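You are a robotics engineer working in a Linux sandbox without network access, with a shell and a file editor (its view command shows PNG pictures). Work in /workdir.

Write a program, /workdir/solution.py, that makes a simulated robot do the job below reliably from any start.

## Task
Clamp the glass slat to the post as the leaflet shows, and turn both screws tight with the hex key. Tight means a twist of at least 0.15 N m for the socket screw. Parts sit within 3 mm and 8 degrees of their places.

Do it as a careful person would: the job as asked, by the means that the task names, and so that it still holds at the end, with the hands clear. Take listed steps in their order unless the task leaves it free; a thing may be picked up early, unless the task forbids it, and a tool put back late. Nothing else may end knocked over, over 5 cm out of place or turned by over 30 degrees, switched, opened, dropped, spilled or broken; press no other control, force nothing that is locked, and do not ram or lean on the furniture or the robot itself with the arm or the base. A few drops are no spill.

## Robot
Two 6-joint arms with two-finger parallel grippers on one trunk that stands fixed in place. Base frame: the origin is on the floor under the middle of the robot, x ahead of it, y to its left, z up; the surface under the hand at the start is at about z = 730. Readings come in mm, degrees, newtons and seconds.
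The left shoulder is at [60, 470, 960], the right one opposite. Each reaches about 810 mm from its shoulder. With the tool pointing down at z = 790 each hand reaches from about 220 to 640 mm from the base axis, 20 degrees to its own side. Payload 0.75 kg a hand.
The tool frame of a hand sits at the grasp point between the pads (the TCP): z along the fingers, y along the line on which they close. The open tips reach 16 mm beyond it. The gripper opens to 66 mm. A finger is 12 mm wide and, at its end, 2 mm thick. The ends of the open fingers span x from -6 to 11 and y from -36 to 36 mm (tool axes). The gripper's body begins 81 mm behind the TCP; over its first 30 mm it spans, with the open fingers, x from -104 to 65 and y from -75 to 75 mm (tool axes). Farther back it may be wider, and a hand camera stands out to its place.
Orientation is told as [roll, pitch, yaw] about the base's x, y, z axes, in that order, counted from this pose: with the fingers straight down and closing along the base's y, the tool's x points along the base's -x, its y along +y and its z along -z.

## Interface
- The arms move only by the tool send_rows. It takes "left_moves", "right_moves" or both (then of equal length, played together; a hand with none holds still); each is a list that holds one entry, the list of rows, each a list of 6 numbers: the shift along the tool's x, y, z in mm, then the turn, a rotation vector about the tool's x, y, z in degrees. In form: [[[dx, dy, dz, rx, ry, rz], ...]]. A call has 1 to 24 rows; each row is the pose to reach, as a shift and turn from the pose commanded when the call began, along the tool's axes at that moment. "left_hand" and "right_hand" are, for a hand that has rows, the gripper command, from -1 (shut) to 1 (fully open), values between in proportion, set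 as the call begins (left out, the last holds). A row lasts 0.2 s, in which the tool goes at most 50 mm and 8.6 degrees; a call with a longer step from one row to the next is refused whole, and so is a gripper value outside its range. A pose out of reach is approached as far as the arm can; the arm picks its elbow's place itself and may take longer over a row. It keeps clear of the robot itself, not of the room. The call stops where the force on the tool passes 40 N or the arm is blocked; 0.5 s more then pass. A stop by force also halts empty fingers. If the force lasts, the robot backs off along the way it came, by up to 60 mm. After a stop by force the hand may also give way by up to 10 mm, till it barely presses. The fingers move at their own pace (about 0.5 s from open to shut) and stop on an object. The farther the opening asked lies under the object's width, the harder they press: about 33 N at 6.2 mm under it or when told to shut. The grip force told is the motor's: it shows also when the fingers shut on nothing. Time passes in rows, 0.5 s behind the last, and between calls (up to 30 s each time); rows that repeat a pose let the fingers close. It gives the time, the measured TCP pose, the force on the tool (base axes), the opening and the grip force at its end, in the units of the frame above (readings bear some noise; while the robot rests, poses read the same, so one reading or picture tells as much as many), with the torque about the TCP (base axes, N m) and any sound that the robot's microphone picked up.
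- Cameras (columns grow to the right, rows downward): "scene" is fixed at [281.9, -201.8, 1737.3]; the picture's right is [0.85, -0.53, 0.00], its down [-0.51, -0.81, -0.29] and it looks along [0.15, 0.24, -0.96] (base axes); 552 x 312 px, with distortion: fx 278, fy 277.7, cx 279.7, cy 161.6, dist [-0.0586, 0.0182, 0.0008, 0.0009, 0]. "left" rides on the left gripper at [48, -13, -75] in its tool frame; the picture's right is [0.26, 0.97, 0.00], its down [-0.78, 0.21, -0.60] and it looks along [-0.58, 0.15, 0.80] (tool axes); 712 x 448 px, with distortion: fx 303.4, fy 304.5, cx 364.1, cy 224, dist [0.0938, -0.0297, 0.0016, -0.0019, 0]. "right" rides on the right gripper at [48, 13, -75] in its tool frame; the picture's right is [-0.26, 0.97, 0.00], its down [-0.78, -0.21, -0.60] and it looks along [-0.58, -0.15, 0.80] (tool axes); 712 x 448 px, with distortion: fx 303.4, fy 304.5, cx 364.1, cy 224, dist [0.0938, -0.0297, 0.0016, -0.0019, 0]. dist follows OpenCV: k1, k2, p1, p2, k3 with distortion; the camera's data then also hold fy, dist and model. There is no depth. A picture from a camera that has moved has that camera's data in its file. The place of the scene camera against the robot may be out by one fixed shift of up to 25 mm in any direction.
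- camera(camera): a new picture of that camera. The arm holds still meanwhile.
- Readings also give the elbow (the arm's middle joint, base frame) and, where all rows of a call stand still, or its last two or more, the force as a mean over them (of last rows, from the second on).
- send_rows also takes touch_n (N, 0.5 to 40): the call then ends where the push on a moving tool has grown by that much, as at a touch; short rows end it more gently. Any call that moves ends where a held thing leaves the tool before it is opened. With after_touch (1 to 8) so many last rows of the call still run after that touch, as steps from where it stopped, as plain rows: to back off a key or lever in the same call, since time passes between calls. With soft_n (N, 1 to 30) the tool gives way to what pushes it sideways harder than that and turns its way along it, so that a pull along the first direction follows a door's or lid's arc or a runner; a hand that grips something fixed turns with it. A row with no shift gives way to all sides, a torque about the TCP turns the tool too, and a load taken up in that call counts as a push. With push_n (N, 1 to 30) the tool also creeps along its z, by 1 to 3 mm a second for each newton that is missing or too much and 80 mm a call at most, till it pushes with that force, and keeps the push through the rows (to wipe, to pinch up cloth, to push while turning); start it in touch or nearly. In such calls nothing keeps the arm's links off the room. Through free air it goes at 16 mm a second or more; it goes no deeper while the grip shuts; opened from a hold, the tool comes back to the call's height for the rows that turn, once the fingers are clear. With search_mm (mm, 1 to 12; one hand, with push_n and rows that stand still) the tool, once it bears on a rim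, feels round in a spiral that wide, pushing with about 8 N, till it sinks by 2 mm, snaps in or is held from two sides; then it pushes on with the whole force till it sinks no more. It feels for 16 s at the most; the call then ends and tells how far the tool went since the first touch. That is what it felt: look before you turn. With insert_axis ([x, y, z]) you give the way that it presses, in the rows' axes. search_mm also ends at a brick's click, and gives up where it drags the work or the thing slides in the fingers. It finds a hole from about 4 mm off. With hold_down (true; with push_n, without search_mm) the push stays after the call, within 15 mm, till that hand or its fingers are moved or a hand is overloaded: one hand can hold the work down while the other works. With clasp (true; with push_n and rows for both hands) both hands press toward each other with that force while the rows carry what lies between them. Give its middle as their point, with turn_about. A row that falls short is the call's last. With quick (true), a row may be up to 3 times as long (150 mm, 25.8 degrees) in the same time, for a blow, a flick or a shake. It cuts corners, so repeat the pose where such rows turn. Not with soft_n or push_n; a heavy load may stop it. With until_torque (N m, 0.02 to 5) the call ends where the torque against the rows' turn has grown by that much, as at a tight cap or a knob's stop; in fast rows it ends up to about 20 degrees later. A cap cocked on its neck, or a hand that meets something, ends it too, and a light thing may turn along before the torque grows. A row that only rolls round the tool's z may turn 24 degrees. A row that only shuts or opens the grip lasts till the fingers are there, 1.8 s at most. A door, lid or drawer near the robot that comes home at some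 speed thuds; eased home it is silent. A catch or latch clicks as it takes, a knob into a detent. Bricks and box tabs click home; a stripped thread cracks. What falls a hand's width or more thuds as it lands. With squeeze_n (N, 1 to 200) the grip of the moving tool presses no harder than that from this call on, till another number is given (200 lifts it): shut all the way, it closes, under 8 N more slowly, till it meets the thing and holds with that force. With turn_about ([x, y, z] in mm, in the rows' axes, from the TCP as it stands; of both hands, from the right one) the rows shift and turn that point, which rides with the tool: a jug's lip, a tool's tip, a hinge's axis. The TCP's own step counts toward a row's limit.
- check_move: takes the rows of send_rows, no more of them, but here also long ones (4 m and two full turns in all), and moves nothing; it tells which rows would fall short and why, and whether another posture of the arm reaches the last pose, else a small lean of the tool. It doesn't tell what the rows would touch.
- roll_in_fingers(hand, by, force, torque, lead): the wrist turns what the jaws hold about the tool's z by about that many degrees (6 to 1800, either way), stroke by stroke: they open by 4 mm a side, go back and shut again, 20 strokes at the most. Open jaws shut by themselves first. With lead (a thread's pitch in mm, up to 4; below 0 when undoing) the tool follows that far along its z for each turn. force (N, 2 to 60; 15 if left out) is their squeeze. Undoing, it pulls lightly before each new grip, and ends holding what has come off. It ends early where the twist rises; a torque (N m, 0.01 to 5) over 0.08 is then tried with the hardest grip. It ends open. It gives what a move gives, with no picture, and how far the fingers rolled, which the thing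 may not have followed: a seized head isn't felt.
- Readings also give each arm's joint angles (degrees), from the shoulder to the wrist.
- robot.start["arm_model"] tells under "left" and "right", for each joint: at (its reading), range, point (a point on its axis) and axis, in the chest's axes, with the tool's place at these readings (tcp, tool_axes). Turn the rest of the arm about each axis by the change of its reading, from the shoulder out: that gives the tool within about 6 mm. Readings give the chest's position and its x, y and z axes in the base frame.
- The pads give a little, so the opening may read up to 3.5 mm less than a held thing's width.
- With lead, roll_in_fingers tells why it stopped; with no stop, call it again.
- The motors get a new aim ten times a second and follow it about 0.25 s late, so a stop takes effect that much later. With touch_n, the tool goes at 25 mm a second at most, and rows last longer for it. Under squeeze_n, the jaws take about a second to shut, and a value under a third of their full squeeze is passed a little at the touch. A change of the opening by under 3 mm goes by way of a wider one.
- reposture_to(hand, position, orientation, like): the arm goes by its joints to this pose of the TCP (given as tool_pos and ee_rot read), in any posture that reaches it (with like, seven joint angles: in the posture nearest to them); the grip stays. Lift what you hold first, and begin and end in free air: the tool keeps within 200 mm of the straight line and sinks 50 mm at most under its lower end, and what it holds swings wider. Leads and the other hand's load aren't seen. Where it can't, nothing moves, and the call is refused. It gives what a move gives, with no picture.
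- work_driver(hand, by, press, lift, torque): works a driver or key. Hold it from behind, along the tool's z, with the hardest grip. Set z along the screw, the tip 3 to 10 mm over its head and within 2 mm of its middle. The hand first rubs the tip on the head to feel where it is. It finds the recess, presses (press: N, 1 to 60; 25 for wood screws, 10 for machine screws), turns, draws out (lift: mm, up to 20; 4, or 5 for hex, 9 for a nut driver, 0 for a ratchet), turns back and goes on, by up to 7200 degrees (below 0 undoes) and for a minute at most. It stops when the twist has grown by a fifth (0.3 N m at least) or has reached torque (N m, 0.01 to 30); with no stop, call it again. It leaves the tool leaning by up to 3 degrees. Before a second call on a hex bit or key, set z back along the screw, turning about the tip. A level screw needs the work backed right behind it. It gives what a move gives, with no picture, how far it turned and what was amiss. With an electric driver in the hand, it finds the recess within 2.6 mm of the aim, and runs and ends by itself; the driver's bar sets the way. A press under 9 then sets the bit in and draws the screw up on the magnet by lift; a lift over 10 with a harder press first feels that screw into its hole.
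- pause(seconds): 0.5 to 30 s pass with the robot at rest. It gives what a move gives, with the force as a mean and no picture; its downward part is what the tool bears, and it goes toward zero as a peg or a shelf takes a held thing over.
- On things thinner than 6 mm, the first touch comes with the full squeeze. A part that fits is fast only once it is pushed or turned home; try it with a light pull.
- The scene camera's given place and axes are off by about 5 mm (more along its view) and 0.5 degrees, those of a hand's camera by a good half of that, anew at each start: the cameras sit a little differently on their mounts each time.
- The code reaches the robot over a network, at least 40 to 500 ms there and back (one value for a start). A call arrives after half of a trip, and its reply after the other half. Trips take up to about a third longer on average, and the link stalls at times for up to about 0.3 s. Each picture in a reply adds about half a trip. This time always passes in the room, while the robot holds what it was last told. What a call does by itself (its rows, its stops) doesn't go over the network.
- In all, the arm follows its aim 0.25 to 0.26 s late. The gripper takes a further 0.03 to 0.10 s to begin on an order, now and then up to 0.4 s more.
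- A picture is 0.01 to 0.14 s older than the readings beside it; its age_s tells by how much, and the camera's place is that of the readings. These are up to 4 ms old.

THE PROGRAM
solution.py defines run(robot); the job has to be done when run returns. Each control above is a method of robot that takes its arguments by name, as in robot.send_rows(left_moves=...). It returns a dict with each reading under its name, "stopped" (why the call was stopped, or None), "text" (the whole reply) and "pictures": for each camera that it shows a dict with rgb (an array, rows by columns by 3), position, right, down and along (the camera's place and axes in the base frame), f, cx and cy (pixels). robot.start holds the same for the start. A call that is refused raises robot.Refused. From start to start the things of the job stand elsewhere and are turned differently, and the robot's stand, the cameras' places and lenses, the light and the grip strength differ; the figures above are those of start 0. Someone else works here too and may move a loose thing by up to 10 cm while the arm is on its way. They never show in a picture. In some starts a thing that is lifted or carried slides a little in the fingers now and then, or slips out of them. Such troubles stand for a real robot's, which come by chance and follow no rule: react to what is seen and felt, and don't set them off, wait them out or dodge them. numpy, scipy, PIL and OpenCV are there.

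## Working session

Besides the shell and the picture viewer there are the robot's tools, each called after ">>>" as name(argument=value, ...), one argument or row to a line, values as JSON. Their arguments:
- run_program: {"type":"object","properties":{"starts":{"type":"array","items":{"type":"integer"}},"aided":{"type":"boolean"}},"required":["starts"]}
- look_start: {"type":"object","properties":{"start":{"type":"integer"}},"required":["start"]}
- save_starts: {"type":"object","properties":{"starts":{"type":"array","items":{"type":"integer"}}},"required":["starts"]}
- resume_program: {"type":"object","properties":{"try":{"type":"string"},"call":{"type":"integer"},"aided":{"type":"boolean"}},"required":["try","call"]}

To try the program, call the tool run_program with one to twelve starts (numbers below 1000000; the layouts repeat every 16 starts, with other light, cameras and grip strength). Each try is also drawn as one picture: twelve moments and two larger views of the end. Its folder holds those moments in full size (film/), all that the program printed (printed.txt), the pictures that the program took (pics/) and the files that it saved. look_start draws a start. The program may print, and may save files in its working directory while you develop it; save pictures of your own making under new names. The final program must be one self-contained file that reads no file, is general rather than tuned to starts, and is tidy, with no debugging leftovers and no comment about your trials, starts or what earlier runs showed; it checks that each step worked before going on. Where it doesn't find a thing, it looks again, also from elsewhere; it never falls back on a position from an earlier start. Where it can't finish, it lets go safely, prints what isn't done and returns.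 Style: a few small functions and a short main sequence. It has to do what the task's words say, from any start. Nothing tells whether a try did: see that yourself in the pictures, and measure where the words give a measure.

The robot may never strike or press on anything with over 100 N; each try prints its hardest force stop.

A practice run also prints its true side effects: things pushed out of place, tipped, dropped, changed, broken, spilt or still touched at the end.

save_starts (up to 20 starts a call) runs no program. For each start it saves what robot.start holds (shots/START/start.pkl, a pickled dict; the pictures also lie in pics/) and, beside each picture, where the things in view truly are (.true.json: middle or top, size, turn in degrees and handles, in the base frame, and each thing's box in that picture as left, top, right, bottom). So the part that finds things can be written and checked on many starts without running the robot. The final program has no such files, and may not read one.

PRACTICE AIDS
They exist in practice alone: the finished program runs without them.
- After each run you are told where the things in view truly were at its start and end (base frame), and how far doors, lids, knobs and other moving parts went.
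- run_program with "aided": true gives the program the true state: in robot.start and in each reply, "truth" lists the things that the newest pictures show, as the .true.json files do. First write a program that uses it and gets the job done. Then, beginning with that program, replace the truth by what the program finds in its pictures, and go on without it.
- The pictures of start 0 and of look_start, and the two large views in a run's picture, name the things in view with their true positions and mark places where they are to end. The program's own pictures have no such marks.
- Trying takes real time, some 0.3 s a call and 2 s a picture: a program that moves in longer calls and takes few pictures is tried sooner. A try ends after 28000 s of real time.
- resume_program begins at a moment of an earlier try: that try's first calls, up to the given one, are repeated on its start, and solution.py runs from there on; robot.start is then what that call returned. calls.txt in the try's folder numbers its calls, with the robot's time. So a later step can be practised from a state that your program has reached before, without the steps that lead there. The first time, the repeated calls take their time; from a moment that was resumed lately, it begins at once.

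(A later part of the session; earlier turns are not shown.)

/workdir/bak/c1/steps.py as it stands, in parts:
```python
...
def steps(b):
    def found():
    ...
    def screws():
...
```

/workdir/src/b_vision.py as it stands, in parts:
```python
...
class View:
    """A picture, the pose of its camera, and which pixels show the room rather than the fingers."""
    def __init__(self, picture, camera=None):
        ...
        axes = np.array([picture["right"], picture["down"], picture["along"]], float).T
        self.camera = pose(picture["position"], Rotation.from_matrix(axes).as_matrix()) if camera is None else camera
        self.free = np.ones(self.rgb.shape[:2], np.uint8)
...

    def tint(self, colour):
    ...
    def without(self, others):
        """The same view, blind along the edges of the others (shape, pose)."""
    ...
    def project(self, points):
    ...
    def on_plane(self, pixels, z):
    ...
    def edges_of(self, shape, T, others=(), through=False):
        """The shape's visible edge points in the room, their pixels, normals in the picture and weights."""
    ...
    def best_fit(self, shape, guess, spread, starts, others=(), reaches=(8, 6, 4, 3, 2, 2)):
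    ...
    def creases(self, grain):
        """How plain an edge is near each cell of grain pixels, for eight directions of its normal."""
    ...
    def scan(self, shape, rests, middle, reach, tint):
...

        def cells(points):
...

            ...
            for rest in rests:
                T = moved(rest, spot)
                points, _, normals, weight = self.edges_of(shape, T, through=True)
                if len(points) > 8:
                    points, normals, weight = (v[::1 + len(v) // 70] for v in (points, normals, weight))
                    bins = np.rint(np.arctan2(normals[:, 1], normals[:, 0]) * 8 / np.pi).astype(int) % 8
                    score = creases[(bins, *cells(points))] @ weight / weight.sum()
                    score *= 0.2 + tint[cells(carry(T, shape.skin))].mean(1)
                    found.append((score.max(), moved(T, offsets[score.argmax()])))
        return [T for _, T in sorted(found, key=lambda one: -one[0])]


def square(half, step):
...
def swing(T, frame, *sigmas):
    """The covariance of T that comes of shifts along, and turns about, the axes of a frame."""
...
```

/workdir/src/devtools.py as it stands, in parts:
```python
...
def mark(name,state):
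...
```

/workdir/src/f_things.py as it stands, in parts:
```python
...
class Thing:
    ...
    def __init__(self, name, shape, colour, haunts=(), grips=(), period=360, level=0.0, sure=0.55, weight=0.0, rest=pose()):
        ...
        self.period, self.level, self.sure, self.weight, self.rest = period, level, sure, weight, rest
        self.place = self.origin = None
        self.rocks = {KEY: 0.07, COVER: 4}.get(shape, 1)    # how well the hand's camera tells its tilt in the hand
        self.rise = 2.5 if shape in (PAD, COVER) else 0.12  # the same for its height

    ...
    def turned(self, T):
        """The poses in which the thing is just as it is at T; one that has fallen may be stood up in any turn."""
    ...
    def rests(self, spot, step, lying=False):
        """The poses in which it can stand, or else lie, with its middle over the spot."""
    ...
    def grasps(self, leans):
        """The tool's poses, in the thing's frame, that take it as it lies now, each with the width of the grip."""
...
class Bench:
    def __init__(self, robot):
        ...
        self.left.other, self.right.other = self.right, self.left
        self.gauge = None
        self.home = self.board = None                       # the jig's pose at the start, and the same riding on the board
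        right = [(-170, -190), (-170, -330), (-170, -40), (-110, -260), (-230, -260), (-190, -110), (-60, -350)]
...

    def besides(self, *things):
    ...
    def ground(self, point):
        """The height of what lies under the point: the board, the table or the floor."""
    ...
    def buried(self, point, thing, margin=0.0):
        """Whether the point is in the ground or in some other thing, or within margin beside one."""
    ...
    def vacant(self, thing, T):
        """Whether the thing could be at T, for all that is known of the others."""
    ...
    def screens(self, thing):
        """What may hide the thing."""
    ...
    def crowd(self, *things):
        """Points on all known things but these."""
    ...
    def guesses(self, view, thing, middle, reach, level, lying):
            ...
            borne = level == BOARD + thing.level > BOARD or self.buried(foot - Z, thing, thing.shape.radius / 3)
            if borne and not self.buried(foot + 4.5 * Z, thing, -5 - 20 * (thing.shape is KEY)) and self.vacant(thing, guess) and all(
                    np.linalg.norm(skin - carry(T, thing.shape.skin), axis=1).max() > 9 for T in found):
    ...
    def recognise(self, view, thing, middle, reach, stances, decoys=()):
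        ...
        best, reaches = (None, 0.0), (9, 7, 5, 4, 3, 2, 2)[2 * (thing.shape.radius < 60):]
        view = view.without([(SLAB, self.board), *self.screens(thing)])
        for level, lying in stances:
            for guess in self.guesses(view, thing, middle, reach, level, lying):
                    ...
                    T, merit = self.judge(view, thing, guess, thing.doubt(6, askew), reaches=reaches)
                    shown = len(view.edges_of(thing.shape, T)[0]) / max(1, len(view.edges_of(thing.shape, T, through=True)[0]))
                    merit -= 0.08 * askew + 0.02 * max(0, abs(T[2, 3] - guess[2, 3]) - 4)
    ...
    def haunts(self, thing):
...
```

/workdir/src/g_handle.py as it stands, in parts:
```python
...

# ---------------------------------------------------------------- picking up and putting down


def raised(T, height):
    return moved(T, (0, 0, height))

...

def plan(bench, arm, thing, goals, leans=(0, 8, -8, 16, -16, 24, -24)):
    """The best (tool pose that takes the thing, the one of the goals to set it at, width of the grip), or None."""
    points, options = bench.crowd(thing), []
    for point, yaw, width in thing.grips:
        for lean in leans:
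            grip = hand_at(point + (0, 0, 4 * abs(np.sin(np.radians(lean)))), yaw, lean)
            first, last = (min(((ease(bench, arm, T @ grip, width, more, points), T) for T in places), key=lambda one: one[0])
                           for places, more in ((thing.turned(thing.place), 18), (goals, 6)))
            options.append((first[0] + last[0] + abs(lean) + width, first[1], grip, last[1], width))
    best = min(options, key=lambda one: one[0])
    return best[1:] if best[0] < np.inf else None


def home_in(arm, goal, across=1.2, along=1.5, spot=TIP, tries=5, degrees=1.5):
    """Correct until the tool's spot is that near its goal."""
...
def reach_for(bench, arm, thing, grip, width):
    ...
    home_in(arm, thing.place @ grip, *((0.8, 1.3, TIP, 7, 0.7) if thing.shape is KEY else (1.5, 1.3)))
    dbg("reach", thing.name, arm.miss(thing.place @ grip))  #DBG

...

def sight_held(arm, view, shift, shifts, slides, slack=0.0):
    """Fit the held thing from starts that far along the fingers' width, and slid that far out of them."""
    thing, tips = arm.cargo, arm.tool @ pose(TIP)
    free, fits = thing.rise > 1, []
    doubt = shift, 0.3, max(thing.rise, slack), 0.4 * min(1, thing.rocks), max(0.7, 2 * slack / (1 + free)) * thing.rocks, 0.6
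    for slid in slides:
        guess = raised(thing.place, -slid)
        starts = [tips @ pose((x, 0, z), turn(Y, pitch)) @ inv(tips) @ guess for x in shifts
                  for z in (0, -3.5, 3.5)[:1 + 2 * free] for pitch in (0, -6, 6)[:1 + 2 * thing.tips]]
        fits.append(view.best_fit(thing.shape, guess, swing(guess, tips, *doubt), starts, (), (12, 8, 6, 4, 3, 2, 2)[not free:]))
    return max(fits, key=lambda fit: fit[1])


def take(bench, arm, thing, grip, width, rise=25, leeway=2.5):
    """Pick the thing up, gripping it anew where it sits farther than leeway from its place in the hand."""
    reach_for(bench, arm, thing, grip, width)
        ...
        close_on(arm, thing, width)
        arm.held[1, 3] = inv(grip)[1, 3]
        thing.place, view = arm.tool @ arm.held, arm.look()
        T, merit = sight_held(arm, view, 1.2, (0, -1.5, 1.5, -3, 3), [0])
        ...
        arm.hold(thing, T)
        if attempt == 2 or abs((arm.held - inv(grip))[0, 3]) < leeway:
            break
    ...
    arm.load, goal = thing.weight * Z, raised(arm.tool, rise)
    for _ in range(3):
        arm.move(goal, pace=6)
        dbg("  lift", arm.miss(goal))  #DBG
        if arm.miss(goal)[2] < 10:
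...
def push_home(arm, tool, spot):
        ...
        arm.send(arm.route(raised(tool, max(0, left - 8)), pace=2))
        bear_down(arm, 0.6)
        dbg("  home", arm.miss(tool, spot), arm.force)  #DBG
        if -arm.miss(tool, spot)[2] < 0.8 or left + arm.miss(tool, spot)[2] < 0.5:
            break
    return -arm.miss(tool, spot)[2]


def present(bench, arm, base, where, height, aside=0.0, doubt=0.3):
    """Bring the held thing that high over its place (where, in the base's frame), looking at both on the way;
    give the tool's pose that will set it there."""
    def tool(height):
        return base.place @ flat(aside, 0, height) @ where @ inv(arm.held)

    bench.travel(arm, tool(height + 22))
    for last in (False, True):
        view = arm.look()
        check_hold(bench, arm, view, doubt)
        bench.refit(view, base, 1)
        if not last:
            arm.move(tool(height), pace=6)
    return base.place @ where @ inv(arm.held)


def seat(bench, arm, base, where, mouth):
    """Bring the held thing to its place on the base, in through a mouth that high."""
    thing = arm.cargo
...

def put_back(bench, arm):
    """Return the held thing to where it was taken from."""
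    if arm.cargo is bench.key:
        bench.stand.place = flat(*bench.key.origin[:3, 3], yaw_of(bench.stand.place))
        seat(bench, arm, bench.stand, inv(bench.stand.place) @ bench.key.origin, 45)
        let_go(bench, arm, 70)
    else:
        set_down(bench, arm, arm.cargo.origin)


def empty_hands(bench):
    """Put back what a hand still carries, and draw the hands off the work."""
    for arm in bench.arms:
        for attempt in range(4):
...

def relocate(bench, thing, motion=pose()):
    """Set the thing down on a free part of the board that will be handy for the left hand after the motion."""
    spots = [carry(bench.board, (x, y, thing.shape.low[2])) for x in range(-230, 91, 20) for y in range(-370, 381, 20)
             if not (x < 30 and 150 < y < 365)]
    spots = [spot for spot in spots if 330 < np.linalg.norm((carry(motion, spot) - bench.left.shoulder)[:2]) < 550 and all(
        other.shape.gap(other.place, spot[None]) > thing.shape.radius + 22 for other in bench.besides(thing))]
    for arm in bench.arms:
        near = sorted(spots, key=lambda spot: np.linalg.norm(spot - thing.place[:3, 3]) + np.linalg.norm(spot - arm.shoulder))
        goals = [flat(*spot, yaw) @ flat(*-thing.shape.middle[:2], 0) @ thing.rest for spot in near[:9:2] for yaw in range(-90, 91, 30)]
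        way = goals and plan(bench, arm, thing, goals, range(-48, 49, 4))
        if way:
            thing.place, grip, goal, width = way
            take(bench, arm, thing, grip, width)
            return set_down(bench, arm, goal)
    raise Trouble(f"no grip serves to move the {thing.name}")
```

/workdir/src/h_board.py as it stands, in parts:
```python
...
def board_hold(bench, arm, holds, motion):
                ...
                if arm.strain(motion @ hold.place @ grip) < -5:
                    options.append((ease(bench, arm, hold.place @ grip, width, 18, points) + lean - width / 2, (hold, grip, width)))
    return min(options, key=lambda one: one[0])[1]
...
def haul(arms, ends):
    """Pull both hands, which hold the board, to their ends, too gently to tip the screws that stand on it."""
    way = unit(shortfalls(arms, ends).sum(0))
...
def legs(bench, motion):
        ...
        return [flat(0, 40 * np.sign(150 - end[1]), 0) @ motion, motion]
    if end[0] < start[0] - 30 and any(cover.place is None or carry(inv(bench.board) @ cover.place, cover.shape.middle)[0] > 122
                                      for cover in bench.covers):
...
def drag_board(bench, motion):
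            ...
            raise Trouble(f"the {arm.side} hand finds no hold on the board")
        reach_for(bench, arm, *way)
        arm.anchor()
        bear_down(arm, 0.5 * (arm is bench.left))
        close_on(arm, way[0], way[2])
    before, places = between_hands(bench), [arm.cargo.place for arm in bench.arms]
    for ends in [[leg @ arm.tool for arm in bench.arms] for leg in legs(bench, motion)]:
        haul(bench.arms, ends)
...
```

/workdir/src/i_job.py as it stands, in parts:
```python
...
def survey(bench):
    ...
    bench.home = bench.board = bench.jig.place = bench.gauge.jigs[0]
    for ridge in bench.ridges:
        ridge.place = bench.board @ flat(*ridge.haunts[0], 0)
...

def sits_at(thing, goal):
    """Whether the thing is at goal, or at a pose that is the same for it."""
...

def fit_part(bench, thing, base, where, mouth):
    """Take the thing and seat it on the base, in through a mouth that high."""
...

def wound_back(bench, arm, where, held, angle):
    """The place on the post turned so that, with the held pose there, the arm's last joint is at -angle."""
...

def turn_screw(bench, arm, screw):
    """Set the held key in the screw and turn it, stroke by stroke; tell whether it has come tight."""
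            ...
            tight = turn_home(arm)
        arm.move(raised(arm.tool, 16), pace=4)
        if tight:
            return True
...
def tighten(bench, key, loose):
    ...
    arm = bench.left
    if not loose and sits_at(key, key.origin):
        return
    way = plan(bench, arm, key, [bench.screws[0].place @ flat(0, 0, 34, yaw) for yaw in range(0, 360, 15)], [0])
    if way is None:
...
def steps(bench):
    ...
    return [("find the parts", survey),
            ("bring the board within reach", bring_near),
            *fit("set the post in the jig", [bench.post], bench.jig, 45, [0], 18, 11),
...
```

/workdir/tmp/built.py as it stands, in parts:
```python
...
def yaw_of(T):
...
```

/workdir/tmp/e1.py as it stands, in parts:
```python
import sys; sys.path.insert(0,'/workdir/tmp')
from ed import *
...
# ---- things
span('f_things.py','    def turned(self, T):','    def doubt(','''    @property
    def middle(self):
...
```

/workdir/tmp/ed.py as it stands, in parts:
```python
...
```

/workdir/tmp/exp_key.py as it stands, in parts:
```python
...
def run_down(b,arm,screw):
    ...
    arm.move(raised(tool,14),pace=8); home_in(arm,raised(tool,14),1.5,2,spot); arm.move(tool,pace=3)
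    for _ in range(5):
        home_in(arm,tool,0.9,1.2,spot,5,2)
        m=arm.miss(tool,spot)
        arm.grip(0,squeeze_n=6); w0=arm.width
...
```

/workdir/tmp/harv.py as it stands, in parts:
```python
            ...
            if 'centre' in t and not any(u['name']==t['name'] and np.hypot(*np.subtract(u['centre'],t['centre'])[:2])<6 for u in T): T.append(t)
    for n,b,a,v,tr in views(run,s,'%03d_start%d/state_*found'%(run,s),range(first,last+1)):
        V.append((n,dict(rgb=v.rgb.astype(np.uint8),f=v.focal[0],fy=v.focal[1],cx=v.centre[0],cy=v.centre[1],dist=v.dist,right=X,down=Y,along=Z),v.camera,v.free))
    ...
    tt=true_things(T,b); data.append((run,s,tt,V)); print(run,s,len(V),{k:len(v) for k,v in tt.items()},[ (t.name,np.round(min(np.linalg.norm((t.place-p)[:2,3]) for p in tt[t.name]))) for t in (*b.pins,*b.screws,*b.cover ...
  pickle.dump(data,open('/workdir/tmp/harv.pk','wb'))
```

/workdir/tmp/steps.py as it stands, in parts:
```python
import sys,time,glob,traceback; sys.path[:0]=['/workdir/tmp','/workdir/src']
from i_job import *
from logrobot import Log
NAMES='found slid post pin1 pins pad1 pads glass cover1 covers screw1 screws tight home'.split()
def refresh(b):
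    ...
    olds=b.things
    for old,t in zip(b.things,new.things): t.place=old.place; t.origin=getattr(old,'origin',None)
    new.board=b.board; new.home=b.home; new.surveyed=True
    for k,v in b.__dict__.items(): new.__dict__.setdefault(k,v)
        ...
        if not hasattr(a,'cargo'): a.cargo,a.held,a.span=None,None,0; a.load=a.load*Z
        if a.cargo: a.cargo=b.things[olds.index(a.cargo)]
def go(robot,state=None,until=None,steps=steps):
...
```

```bash
cd /workdir; cat > tmp/e2.py <<'E'
import sys; sys.path.insert(0,'/workdir/tmp')
from ed import *
span('g_handle.py','def plan(bench','def home_in','''def plan(bench, arm, thing, goals, leans=(0, 8, -8, 16, -16, 24, -24)):
    """The best (pose of the thing, tool pose in its frame, the one of the goals to set it at, width of the grip), or None."""
    points, options = bench.crowd(thing), [(np.inf,)]
    for grip, width in thing.grasps(leans):
        if any(bench.buried(carry(thing.place @ grip, TIP + (0, side * (width / 2 + 3), 0.5)), thing) for side in (-1, 1)):
            continue
        first, last = (min(((ease(bench, arm, T @ grip, width, more, points), T) for T in places), key=lambda one: one[0])
                       for places, more in ((thing.turned(thing.place), 18), (goals, 6)))
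        lean = max(180 - tilt_of(T @ grip) for T in (first[1], last[1]))
        options.append((first[0] + last[0] + lean + width + 0.1 * grip[2, 3], first[1], grip, last[1], width))
    return min(options, key=lambda one: one[0])[1:] or None


''')
sub('g_handle.py','''    dbg("reach", thing.name''','''    if thing.fallen or thing.shape is RIDGE:                # so low that the fingertips have to be on the board
        arm.anchor()
        bear_down(arm, 0.5)
    dbg("reach", thing.name''')
span('g_handle.py','def sight_held(','def take(','''def sight_held(arm, view, shift, shifts, slides, slack=0.0):
    """Fit the held thing from starts that far along the fingers' width, and slid that far out of them."""
    thing, across = arm.cargo, arm.tool[:3, 1]
    tips = flat(*carry(arm.tool, TIP), np.degrees(np.arctan2(-across[0], across[1])))
    free, fits = thing.rise > 1, []
    doubt = shift, 0.3, max(thing.rise, slack), 0.4 * min(1, thing.rocks), max(0.7, 2 * slack / (1 + free)) * thing.rocks, 0.6
    for slid in slides:
        guess = raised(thing.place, -slid)
        starts = [tips @ pose((x, 0, z), turn(Y, pitch)) @ inv(tips) @ guess for x in shifts
                  for z in (0, -3.5, 3.5)[:1 + 2 * free] for pitch in (0, -6, 6)[:1 + 2 * (thing.shape is COVER)]]
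        fits.append(view.best_fit(thing.shape, guess, swing(guess, tips, *doubt), starts, (), (12, 8, 6, 4, 3, 2, 2)[not free:]))
    return max(fits, key=lambda fit: fit[1])


''')
sub('g_handle.py','''        arm.held[1, 3] = inv(grip)[1, 3]
''','''        arm.held[1, 3] = inv(grip)[1, 3]                    # the fingers centre it, and turn a fallen one their way
        if thing.fallen:
            arm.held = moved(inv(grip), inv(grip)[:3, :3] @ (inv(arm.held)[:3, 3] - grip[:3, 3]) * (-1, 0, -1))
''')
sub('g_handle.py',"if attempt == 2 or abs(","if attempt == 2 or thing.fallen or abs(")
span('g_handle.py','def put_back(','def empty_hands','''def put_back(bench, arm):
    """Return the held thing to where it was taken from, and the key to its stand."""
    thing = arm.cargo
    if thing is bench.key and tilt_of(thing.origin) < 60:
        bench.stand.place = flat(*thing.origin[:3, 3], yaw_of(bench.stand.place))
        thing.origin = flat(*thing.origin[:3, 3], yaw_of(thing.origin) + wrap(yaw_of(bench.board) + bench.key_turn - yaw_of(thing.origin), 180))
        seat(bench, arm, bench.stand, inv(bench.stand.place) @ thing.origin, 45)
        let_go(bench, arm, 70)
    else:
        set_down(bench, arm, thing.origin)


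''')
span('g_handle.py','def relocate(',None,'''def relocate(bench, thing, motion=pose()):
    """Set the thing down on a free part of the board that will be handy for the left hand after the motion."""
    spots = [carry(bench.board, (x, y, 0)) for x in range(-230, 91, 20) for y in range(-370, 381, 20)]
    spots = [spot for spot in spots if 330 < np.linalg.norm((carry(motion, spot) - bench.left.shoulder)[:2]) < 550 and all(
        other.shape.gap(other.place, spot[None]) > thing.shape.radius + 22 for other in bench.besides(thing))]
    points, grip = bench.crowd(thing), thing.grasps([STEEP[1]])[0]
    for arm in bench.arms:
        near = sorted(spots, key=lambda spot: np.linalg.norm(spot - thing.middle) + np.linalg.norm(spot - arm.shoulder))
        goals = [T for spot in near[:60 if thing.fallen else 9:2] for T in thing.rests(spot, 30, thing.fallen)]
        if thing.fallen:                                    # so that a leaning hand can take it and stand it up
            goals = sorted(goals, key=lambda T: ease(bench, bench.left, motion @ T @ grip[0], grip[1], 40, carry(motion, points)))[:12]
        way = goals and plan(bench, arm, thing, goals, range(-48, 49, 4))
        if way:
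            thing.place, grip, goal, width = way
            take(bench, arm, thing, grip, width)
            return set_down(bench, arm, goal)
    raise Trouble(f"no grip serves to move the {thing.name}")
''')
sub('g_handle.py','''picking up and putting down

''','''picking up and putting down

STEEP = (33, 36, 39)                                        # leans at which to take a fallen thing, so as to stand it up

''')
sub('f_things.py',"        self.gauge = None\n","        self.gauge = self.key_turn = None\n")
# ---- board
sub('h_board.py','''        arm.anchor()
        bear_down(arm, 0.5 * (arm is bench.left))
''','')
sub('h_board.py',"carry(inv(bench.board) @ cover.place, cover.shape.middle)[0] > 122","carry(inv(bench.board), cover.middle)[0] > 122")
sub('h_board.py',"options.append((ease(bench, arm, hold.place @ grip, width, 18, points) + lean - width / 2, (hold, grip, width)))",
 "cost = ease(bench, arm, hold.place @ grip, width, 18, points) + lean - width / 2 + 40 * hold.misses\n                    options.append((cost, (hold, grip, width)))")
sub('h_board.py','''        reach_for(bench, arm, *way)
''','''        way[0].misses += 1
        reach_for(bench, arm, *way)
''')
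sub('h_board.py','''        close_on(arm, way[0], way[2])
''','''        close_on(arm, way[0], way[2])
        way[0].misses -= 1
''')
sub('f_things.py',"        self.place = self.origin = None\n","        self.place = self.origin = None\n        self.misses = 0                                     # how often a grip on it has failed\n")
sub('h_board.py',"    for _ in range(3):\n        try:\n            drag","    for _ in range(5):\n        try:\n            drag")
sub('h_board.py',"too gently to tip the screws that stand on it","too gently to tip the pins that stand on it")
# ---- job
span('i_job.py','    for ridge in bench.ridges:','def sits_at','''    for fitting in (bench.rests, *bench.ridges):
        fitting.place = bench.board @ flat(*fitting.haunts[0], 0)
    for thing in (bench.stand, bench.key, bench.rack, bench.post, *bench.pins, *bench.screws, bench.glass, *bench.pads):
        if not bench.spot(thing):
            bench.find(thing)
    for cover in bench.covers:                              # one that hangs over the edge is found once the board is gone
        bench.spot(cover)
    bench.key_turn = yaw_of(inv(bench.board) @ bench.key.place)


''')
span('i_job.py','def fit_part(','def wound_back','''def fit_part(bench, thing, base, where, mouth, arm=None):
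    """Take the thing and seat it on the base, in through a mouth that high."""
    arm = arm or bench.left
    if sits_at(thing, base.place @ where):
        return
    way = plan(bench, arm, thing, thing.turned(base.place @ where), *[STEEP] * thing.fallen)
    if way is None:
        relocate(bench, thing)
        raise Mishap(f"no grip serves to fit the {thing.name}")
    thing.place, grip, goal, width = way
    where = inv(base.place) @ goal
    take(bench, arm, thing, grip, width)
    seat(bench, arm, base, where, mouth)
    if thing.shape is COVER:
        home_in(arm, base.place @ where @ inv(arm.held), 0.7, 3, arm.held[:3, 3], 4, 1)
    if base.shape is COVER:
        find_thread(bench, arm)
        base, where = bench.post, screw_hole(bench, thing, 18.7)
    let_go(bench, arm, 70 if thing is bench.key else 45)
    confirm(bench, arm, thing, base, where)


def stow(bench, screw, hole):
    """Stand the screw in the rack, where it cannot tip over when the board moves."""
    where = flat(0, hole * np.sign(bench.rack.place[1, 1]), 0)
    if not screw.fallen and plan(bench, bench.right, screw, screw.turned(bench.rack.place @ where)):
        fit_part(bench, screw, bench.rack, where, 11, bench.right)


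''')
span('i_job.py','    bear_down(arm, 0.6)\n    while arm.q[5]','def turn_screw','''    bear_down(arm, 0.6)
    while arm.q[5] < STROKE + 8 and arm.torque < TIGHT and arm.aim[5] - arm.q[5] < 6:
        arm.roll(arm.aim[5] + 3.5, 2)
        dbg("  t", arm.q[5], arm.aim[5] - arm.q[5], arm.torque, arm.width)  #DBG
    return arm.torque >= TIGHT


def draw_out(arm):
    """Take the twist off the key and lift it out of the screw; where it sticks, go down again and rock it."""
    inside = arm.tool[2, 3]
    for rock in (0, -3, 6, -6):
        for _ in range(6):
            if arm.torque > -0.02:
                arm.roll(min(arm.aim[5], arm.q[5] + 1) - 2, 2)
                dbg("  ease", arm.q[5], arm.torque)  #DBG
        arm.roll(arm.aim[5] + rock, 2)
        arm.move(raised(arm.tool, 16), pace=3)
        dbg("  out", arm.tool[2, 3] - inside, arm.force)  #DBG
        if arm.force[2] > -7:
            return
        arm.move(raised(arm.tool, inside - arm.tool[2, 3]), pace=3)
    raise Mishap("the key sticks in the screw")


''')
sub('i_job.py','''        arm.move(raised(arm.tool, 16), pace=4)
        if tight:''','''        draw_out(arm)
        if tight:''')
sub('i_job.py','''    if not loose and sits_at(key, key.origin):
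        return
''','''    if key.fallen:
        fit_part(bench, key, bench.stand, pose(), 45)
    if not loose and sits_at(key, flat(*bench.stand.place[:3, 3], yaw_of(bench.board) + bench.key_turn)):
        return
''')
sub('i_job.py','''            ("bring the board''','''            *[("stow a screw", persist, screw, stow, hole) for screw, hole in zip(bench.screws, HOLES)],
            ("bring the board''')
E
python3 tmp/e2.py; cd src; python3 -c "import i_job"; grep -n "tips\b" *.py | grep -v "tips @\|tips =" | head
```

```text
e_bench.py:11:    """A pose within reach from which the hand's camera has the point just short of the fingertips."""
f_things.py:7:    """haunts: where to look first, from the jig. grips: (point for the fingertips, hand's yaw, width), in the thing's
g_handle.py:54:    if thing.fallen or thing.shape is RIDGE:                # so low that the fingertips have to be on the board
g_handle.py:80:        fits.append(view.best_fit(thing.shape, guess, swing(guess, tips, *doubt), starts, (), (12, 8, 6, 4, 3, 2, 2)[not free:]))
h_board.py:69:    """A level frame midway between the fingertips of both hands."""
```

```bash
cd /workdir; python3 - <<'E'
import sys; sys.path.insert(0,'/workdir/tmp')
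from ed import *
sub('f_things.py',"if borne and not self.buried(foot + 4.5 * Z, thing, -5 - 20 * (thing.shape is KEY)) and self.vacant(thing, guess) and all(","if borne and level >= self.ground(foot) and self.vacant(thing, guess) and all(")
s=open('tmp/steps.py').read()
s=s.replace("'found slid","'found stow1 stow2 slid")
s=s.replace("    for old,t in zip(b.things,new.things): t.place=old.place; t.origin=getattr(old,'origin',None)\n","""    news=[t for t in new.things if len(olds)==len(new.things) or t is not new.rests]; new.rests.place=b.board
    for old,t in zip(olds,news): t.place=old.place; t.origin=getattr(old,'origin',None)
    new.gauge=getattr(b,'gauge',None); new.key_turn=getattr(b,'key_turn',0)
""").replace("a.cargo=b.things[olds.index(a.cargo)]","a.cargo=news[olds.index(a.cargo)]").replace("; new.surveyed=True","")
open('tmp/steps.py','w').write(s)
E
cat > tmp/ev.py <<'E'
import sys,pickle,time,collections; sys.path[:0]=['/workdir/tmp','/workdir/src']
from views import *
data=pickle.load(open('/workdir/tmp/harv.pk','rb')); part=int(sys.argv[1]); mode=sys.argv[2]; names=sys.argv[3:]
res=collections.defaultdict(list); rng=np.random.default_rng(0); keep=[]
for run,s,tt,V in data[part::2]:
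    b,f=bench_of('%03d_start%d/state_*found'%(run,s))
    groups=dict(pin=b.pins,screw=b.screws,pad=b.pads,cover=b.covers,post=[b.post],glass=[b.glass]); order=['post','pin','screw','glass','pad','cover']
    for n,p,cam,free in V[::(1 if mode=='usual' else 3)]:
        v=View({**p,'position':cam[:3,3]},cam); v.free=free; mid=v.on_plane([[356,150]],BOARD)[0]
        for name in names:
            for k,g in groups.items():
                for t,P in zip(g,tt[k]): t.place=moved(P,np.r_[rng.normal(0,1,2),0]) if mode!='usual' or order.index(k)<=order.index(name) else None
            g=groups[name]; th=g[0]; truthT=tt[name][0]; th.place=None
            if mode=='usual' and not min(np.hypot(*(carry(b.board,(x,y,0))-mid)[:2]) for x,y in th.haunts)<130: continue
            st=[(BOARD+th.level,False)] if mode=='usual' else [(l,ly) for l in {BOARD+th.level,TABLE,BOARD,BOARD+18} for ly in {False,th.shape in LYING}]
            t0=time.time(); T,m=b.recognise(v,th,mid,150,st); res[name,'time'].append(time.time()-t0)
            if T is None: continue
            c=carry(T,th.shape.middle); ok=np.linalg.norm((c-carry(truthT,th.shape.middle))[:2])<12 and tilt_of(T)<60
            d=np.linalg.norm(c-cam[:3,3]); near='near' if d<215+th.shape.radius else 'far'
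            res[name,near,bool(ok)].append((int(100*m),f'{s}:{n}'))
            if not ok and m>th.sure-.1: keep.append((m,name,s,n,draw(v,[(th.shape,T)],2),v.project(c)))
for k in sorted(res,key=str):
    if k[1]=='time': print(k,np.round(np.mean(res[k]),1))
    elif k[2]: print(k,len(res[k]),*[m for m,_ in sorted(res[k])][:26])
    else: print(k,len(res[k]),*[f'{m}@{w}' for m,w in sorted(res[k])[::-1][:7]])
pickle.dump(keep,open(f'/workdir/tmp/keep{part}.pk','wb'))
E
(python3 tmp/ev.py 0 usual pin screw cover pad > tmp/o1.txt 2>&1 & python3 tmp/ev.py 1 usual pin screw cover pad > tmp/o2.txt 2>&1; wait; cat tmp/o1.txt tmp/o2.txt)
```

```text
('cover', 'far', False) 38 54@20:79 45@3:125 40@3:113 38@15:90 38@15:86 37@3:133 35@3:151
('cover', 'far', True) 26 14 14 35 35 38 40 43 48 63 63 67 67 67 68 69 69 73 73 73 74 77 77 77 77 78 78
('cover', 'near', False) 17 36@3:127 36@17:90 34@15:92 29@20:91 29@15:104 25@20:85 24@3:87
('cover', 'near', True) 12 27 28 35 48 51 57 68 72 79 80 84 85
('cover', 'time') 2.7
('pad', 'far', False) 5 47@6:99 43@1:115 31@15:88 29@3:121 25@3:141
('pad', 'far', True) 23 16 54 68 69 83 84 87 88 88 88 88 88 88 89 89 89 90 91 91 91 93 93 94
('pad', 'near', False) 3 53@6:101 46@20:77 43@3:139
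('pad', 'near', True) 16 20 28 28 34 43 55 64 68 69 75 83 83 85 87 90 90
('pad', 'time') 2.3
('pin', 'far', False) 51 73@1:32 71@17:30 69@1:30 66@3:30 60@1:71 59@17:54 58@17:64
('pin', 'far', True) 52 30 35 60 65 69 69 72 77 78 79 80 80 80 81 81 81 82 83 84 84 84 85 85 85 85 85
('pin', 'near', False) 5 78@17:58 45@1:92 40@1:48 25@17:48 6@3:95
('pin', 'near', True) 14 44 63 65 74 75 76 77 79 80 80 81 86 89 90
('pin', 'time') 0.5
('screw', 'far', False) 23 36@3:105 35@3:93 32@17:54 32@17:44 28@1:64 23@6:30 23@1:44
('screw', 'far', True) 76 32 54 61 68 71 73 74 75 76 77 77 78 79 79 79 80 80 80 80 81 81 81 81 81 82 83
('screw', 'near', False) 6 22@20:52 20@3:107 13@1:84 13@15:71 11@20:48 0@15:56
('screw', 'near', True) 20 69 69 71 73 74 75 76 77 78 78 78 79 79 79 79 80 82 82 84 90
('screw', 'time') 0.6
('cover', 'far', False) 46 49@2:83 49@18:83 47@28:129 39@9:93 38@18:65 36@28:83 36@12:127
('cover', 'far', True) 35 20 27 28 35 46 47 48 51 56 58 58 59 59 59 59 60 61 63 63 63 64 64 64 65 66 66
('cover', 'near', False) 15 25@28:105 25@12:115 24@28:97 24@28:107 23@28:81 21@28:115 21@28:113
('cover', 'near', True) 13 14 14 27 33 51 61 63 65 65 67 70 72 79
('cover', 'time') 2.8
('pad', 'far', False) 5 62@4:93 48@9:85 29@28:81 26@28:113 20@9:101
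('pad', 'far', True) 26 30 45 45 46 63 75 76 82 83 83 85 85 86 86 86 86 87 87 87 87 89 89 89 90 90 90
('pad', 'near', False) 2 40@4:79 5@12:113
('pad', 'near', True) 20 32 37 39 40 50 67 73 75 76 77 79 80 80 81 85 85 89 90 91 92
('pad', 'time') 2.2
('pin', 'far', False) 39 69@4:30 68@9:30 68@28:58 67@2:30 67@12:30 63@18:30 54@28:32
('pin', 'far', True) 37 16 22 47 52 61 68 71 77 78 80 82 83 83 85 88 88 89 89 89 90 90 90 90 90 90 91
('pin', 'near', False) 2 41@4:48 0@12:52
('pin', 'near', True) 12 69 72 79 80 81 82 83 84 87 88 90 90
('pin', 'time') 0.5
('screw', 'far', False) 23 33@9:44 30@18:42 29@2:42 28@4:42 27@9:42 26@28:44 24@28:64
('screw', 'far', True) 52 73 74 74 74 75 75 76 77 78 78 80 80 81 82 82 83 83 83 84 84 84 84 84 84 84 84
('screw', 'near', False) 7 58@28:32 33@9:48 24@4:62 24@12:66 19@2:62 13@18:62 6@4:52
('screw', 'near', True) 17 74 76 77 77 77 77 78 81 82 82 83 83 84 85 89 89 90
('screw', 'time') 0.6
```

```bash
cd /workdir; cat > tmp/showkeep.py <<'E'
import pickle,sys,cv2,numpy as np; sys.path[:0]=['/workdir/tmp','/workdir/src']
from dev import save
K=sorted(pickle.load(open('/workdir/tmp/keep0.pk','rb'))+pickle.load(open('/workdir/tmp/keep1.pk','rb')),key=lambda k:-k[0]); ims=[]
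K=[k for k in K if not sys.argv[1:] or k[1] in sys.argv[1:]]
for m,name,s,n,im,px in K[:15]:
    im=cv2.copyMakeBorder(im,200,200,200,200,0); x,y=np.clip(np.int32(px*2),0,(1424,896))+200; c=im[y-110:y+110,x-130:x+130].copy(); cv2.putText(c,f'{name} {m:.2f} {s}:{n}',(2,14),0,.5,(255,0,0),2); ims.append(c)
save(ims,5)
E
python3 tmp/showkeep.py
```

```text
(no output)
```

View /workdir/tmp/a.png

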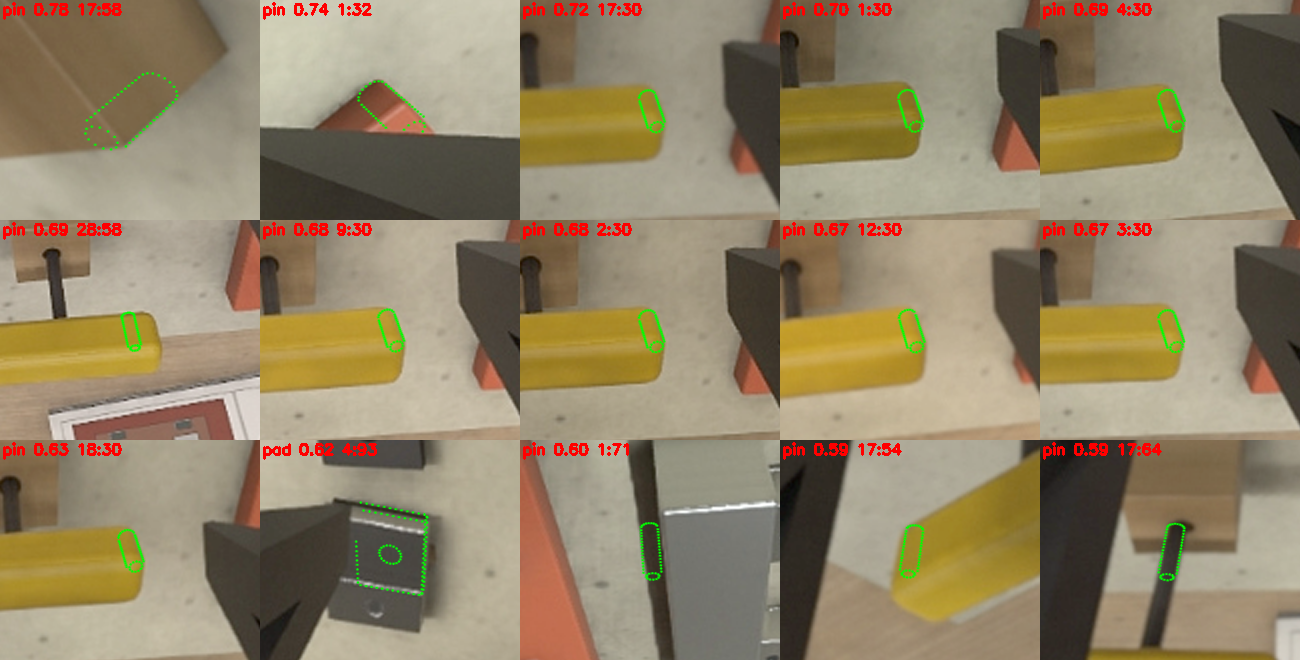

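```bash
cd /workdir; python3 - <<'E'
import sys; sys.path.insert(0,'/workdir/tmp')
from ed import *
sub('f_things.py',"shown = len(view.edges_of(thing.shape, T)[0]) / max(1, len(view.edges_of(thing.shape, T, through=True)[0]))",
 "shown = len(view.edges_of(thing.shape, T, others)[0]) / max(1, len(view.edges_of(thing.shape, T, through=True)[0]))")
sub('f_things.py',"        view = view.without([(SLAB, self.board), *self.screens(thing)])\n","        others = self.screens(thing)\n        view = view.without([(SLAB, self.board), *others])\n")
E
(python3 tmp/ev.py 0 usual pin  > tmp/o1.txt 2>&1 & python3 tmp/ev.py 1 usual pin > tmp/o2.txt 2>&1; wait; cat tmp/o1.txt tmp/o2.txt;  python3 tmp/ev.py 0 all pin screw > tmp/o1.txt 2>&1 & python3 tmp/ev.py 1 all pin screw > tmp/o2.txt 2>&1; wait; cat tmp/o1.txt tmp/o2.txt); python3 tmp/showkeep.py
```

```text
('pin', 'far', False) 52 62@1:32 61@1:30 58@3:30 56@17:30 53@20:30 51@1:71 51@15:79
('pin', 'far', True) 52 30 35 60 65 69 69 72 77 78 79 80 80 80 81 81 81 82 83 84 84 84 85 85 85 85 85
('pin', 'near', False) 4 45@17:58 40@1:48 27@1:92 17@17:48
('pin', 'near', True) 14 44 63 65 74 75 76 77 79 80 80 81 86 89 90
('pin', 'time') 0.5
('pin', 'far', False) 41 64@2:30 58@9:30 58@4:30 55@18:30 54@12:30 53@28:32 47@12:70
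('pin', 'far', True) 36 16 47 52 61 68 71 77 78 80 82 83 83 85 88 88 89 89 89 90 90 90 90 90 90 91 91
('pin', 'near', False) 4 27@4:62 20@4:48 9@18:62 0@12:52
('pin', 'near', True) 12 69 72 79 80 81 82 83 84 87 88 90 90
('pin', 'time') 0.5
Still running in the background as job /tmp/bash_jobs.1000/cc757fc316ba (pid 7110).
```

```bash
cd /workdir; python3 - <<'E'
s=open('tmp/steps.py').read()
s=s[:s.index('def go(')]+'''def inject(drops):
    """practice only: open the hand on the way, to try the recovery"""
    import g_handle,i_job,os
    start=int(os.getcwd().split('start')[-1].split('_')[0]) if 'start' in os.getcwd() else 0
    todo=list(drops.get(start,())); rng=np.random.default_rng(start); orig=g_handle.present
    def present(bench,arm,base,where,*a):
        if arm.cargo.name in todo and arm is bench.left:
            todo.remove(arm.cargo.name); goal=base.place@flat(0,0,45)@where@inv(arm.held); mid=arm.tool
            mid[:2,3]+=rng.uniform(.1,1)*(goal-mid)[:2,3]; mid[2,3]=max(mid[2,3],min(goal[2,3],mid[2,3]+70))
            bench.hop(arm,mid); arm.grip(min(66,arm.width+14)); arm.grip(0); raise Mishap('test drop of '+arm.cargo.name)
        return orig(bench,arm,base,where,*a)
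    g_handle.present=i_job.present=present
def crash(): dbg('CRASH',' '.join(l.strip().split('/')[-1].replace('", line','') for l in traceback.format_exc().split('\\n') if 'File' in l)[-250:],traceback.format_exc().split('\\n')[-2])
def go(robot,state=None,until=None,steps=steps,drops={},more=0):
    try:
        inject(drops)
        if state:
            path=glob.glob('/workdir/runs/'+state+'.pkl')[0]; n,done=path[:-4].split('_')[-2:]
            robot=Log(robot,int(n)); b=robot.load(path); refresh(b); first=NAMES.index(done)+1
        else: robot=Log(robot); b=Bench(robot); first=0
        for name,(what,f,*args) in list(zip(NAMES,steps(b)))[first:]:
            try: f(b,*args)
            except Exception:
                if more==0 or name in('found','slid','post') or robot.calls>850: raise
                more-=1; crash(); empty_hands(b)
            mark(name,b)
            if name==until or robot.calls>1100: break
    except Exception: crash()
    dbg('cpu',time.process_time())
'''
open('tmp/steps.py','w').write(s)
E
cat /tmp/bash_jobs.1000/cc757fc316ba/stdout | tail -22
```

```text
('pin', 'far', False) 52 62@1:32 61@1:30 58@3:30 56@17:30 53@20:30 51@1:71 51@15:79
('pin', 'far', True) 52 30 35 60 65 69 69 72 77 78 79 80 80 80 81 81 81 82 83 84 84 84 85 85 85 85 85
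('pin', 'near', False) 4 45@17:58 40@1:48 27@1:92 17@17:48
('pin', 'near', True) 14 44 63 65 74 75 76 77 79 80 80 81 86 89 90
('pin', 'time') 0.5
('pin', 'far', False) 41 64@2:30 58@9:30 58@4:30 55@18:30 54@12:30 53@28:32 47@12:70
('pin', 'far', True) 36 16 47 52 61 68 71 77 78 80 82 83 83 85 88 88 89 89 89 90 90 90 90 90 90 91 91
('pin', 'near', False) 4 27@4:62 20@4:48 9@18:62 0@12:52
('pin', 'near', True) 12 69 72 79 80 81 82 83 84 87 88 90 90
('pin', 'time') 0.5
```

```bash
cd /workdir; cat /tmp/bash_jobs.1000/cc757fc316ba/stdout | tail -n +11; ps aux | grep ev.py | head -3; cat > tmp/prof.py <<'E'
import sys,time,cProfile,pstats; sys.path[:0]=['/workdir/tmp','/workdir/src']
from views import *
for n,b,a,v,tr in views(41,17,'041_start17/state_*screw1',[501]):
    th=b.screws[1]; mid=th.middle; th.place=None
    st=[(l,ly) for l in {TABLE,BOARD,BOARD+18} for ly in {False,True}]
    pr=cProfile.Profile(); pr.enable(); T,m=b.recognise(v,th,mid,150,st); pr.disable(); print(m,carry(T,th.shape.middle),tilt_of(T),yaw_of(T),[(t['centre'],t['yaw']) for t in tr if 'screw' in t['name']])
    pstats.Stats(pr).sort_stats('cumtime').print_stats(12); break
E
python3 tmp/prof.py | grep -v '^$' | cut -c1-150
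```

```text
agent     7350  0.0  0.0   4320  2668 ?        S    00:14   0:00 grep ev.py
0.867193055152893 [256.9   71.58 747.42] 82.9996236587595 -52.41150999680981 [([514.0, 289.0, 791.0], 174.0), ([256.0, 73.0, 747.0], 12.0)]
         2578969 function calls (2562243 primitive calls) in 18.384 seconds
   Ordered by: cumulative time
   List reduced from 194 to 12 due to restriction <12>
   ncalls  tottime  percall  cumtime  percall filename:lineno(function)
        1    0.002    0.002   18.384   18.384 /workdir/src/f_things.py:212(recognise)
        6    0.025    0.004   15.989    2.665 /workdir/src/f_things.py:199(guesses)
        6    0.799    0.133   14.885    2.481 /workdir/src/b_vision.py:246(scan)
     5954    1.574    0.000    8.963    0.002 /workdir/src/b_vision.py:252(cells)
    14693    5.327    0.000    7.864    0.001 /workdir/src/b_vision.py:126(project)
     3487    0.257    0.000    3.794    0.001 /workdir/src/b_vision.py:164(edges_of)
       71    0.007    0.000    2.041    0.029 /workdir/src/f_things.py:179(judge)
    65586    1.893    0.000    1.924    0.000 /workdir/src/a_geometry.py:33(carry)
        6    1.431    0.239    1.739    0.290 /workdir/src/b_vision.py:237(creases)
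       71    0.050    0.001    1.724    0.024 /workdir/src/b_vision.py:200(fit)
     3487    0.301    0.000    1.294    0.000 /workdir/src/b_vision.py:70(outline)
     3558    0.041    0.000    1.054    0.000 /workdir/src/b_vision.py:157(open_to)
```

```bash
cd /workdir; kill -- -$(cat /tmp/bash_jobs.1000/cc757fc316ba/pid); python3 - <<'E'
import sys; sys.path.insert(0,'/workdir/tmp')
from ed import *
span('b_vision.py','''                T = moved(rest, spot)''','        return [T for _, T in sorted','''                T = moved(rest, spot)
                colour = tint[cells(carry(T, shape.skin))].mean(1)
                if colour.max() < 0.2:
                    continue
                points, _, normals, weight = self.edges_of(shape, T, through=True)
                if len(points) > 8:
                    points, normals, weight = (v[::1 + len(v) // 70] for v in (points, normals, weight))
                    bins = np.rint(np.arctan2(normals[:, 1], normals[:, 0]) * 8 / np.pi).astype(int) % 8
                    score = creases[(bins, *cells(points))] @ weight / weight.sum() * (0.2 + colour)
                    found.append((score.max(), moved(T, offsets[score.argmax()])))
''')
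E
sed -i "s/V\[::(1 if mode=='usual' else 3)\]/V[::(1 if mode=='usual' else 5)]/" tmp/ev.py
(timeout 560 python3 tmp/ev.py 0 all pin screw > tmp/o1.txt 2>&1 & timeout 560 python3 tmp/ev.py 1 all pin screw > tmp/o2.txt 2>&1; wait; cat tmp/o1.txt tmp/o2.txt); python3 tmp/showkeep.py
```

```text
('pin', 'far', False) 15 86@20:40 69@1:30 68@3:30 68@1:40 59@17:40 56@17:30 53@20:30
('pin', 'far', True) 12 69 80 82 84 85 86 88 88 88 88 90 91
('pin', 'near', False) 2 31@6:85 18@1:71
('pin', 'near', True) 2 74 90
('pin', 'time') 3.4
('screw', 'far', False) 19 58@20:71 55@15:30 50@3:93 46@1:113 46@15:82 44@6:95 43@3:123
('screw', 'far', True) 19 32 71 79 80 81 82 83 84 85 85 86 87 87 87 88 88 88 89 90
('screw', 'near', False) 10 60@20:81 57@3:133 55@20:91 47@6:85 46@3:113 36@3:143 25@15:71
('screw', 'near', True) 4 69 74 77 82
('screw', 'time') 6.7
('pin', 'far', False) 12 77@9:30 69@18:30 65@4:60 64@2:30 58@4:30 54@12:30 35@28:30
('pin', 'far', True) 9 82 85 89 90 91 91 92 92 92
('pin', 'near', False) 2 67@12:40 21@28:40
('pin', 'near', True) 1 90
('pin', 'time') 3.4
('screw', 'far', False) 15 67@18:81 62@28:101 54@28:91 51@9:91 50@28:111 44@4:81 43@12:81
('screw', 'far', True) 19 74 75 78 80 80 82 84 84 86 87 87 87 88 88 89 89 89 90 90
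('screw', 'near', False) 6 60@28:81 48@28:121 41@18:71 40@2:71 38@12:91 24@9:71
('screw', 'near', True) 4 74 76 77 83
('screw', 'time') 5.7
```

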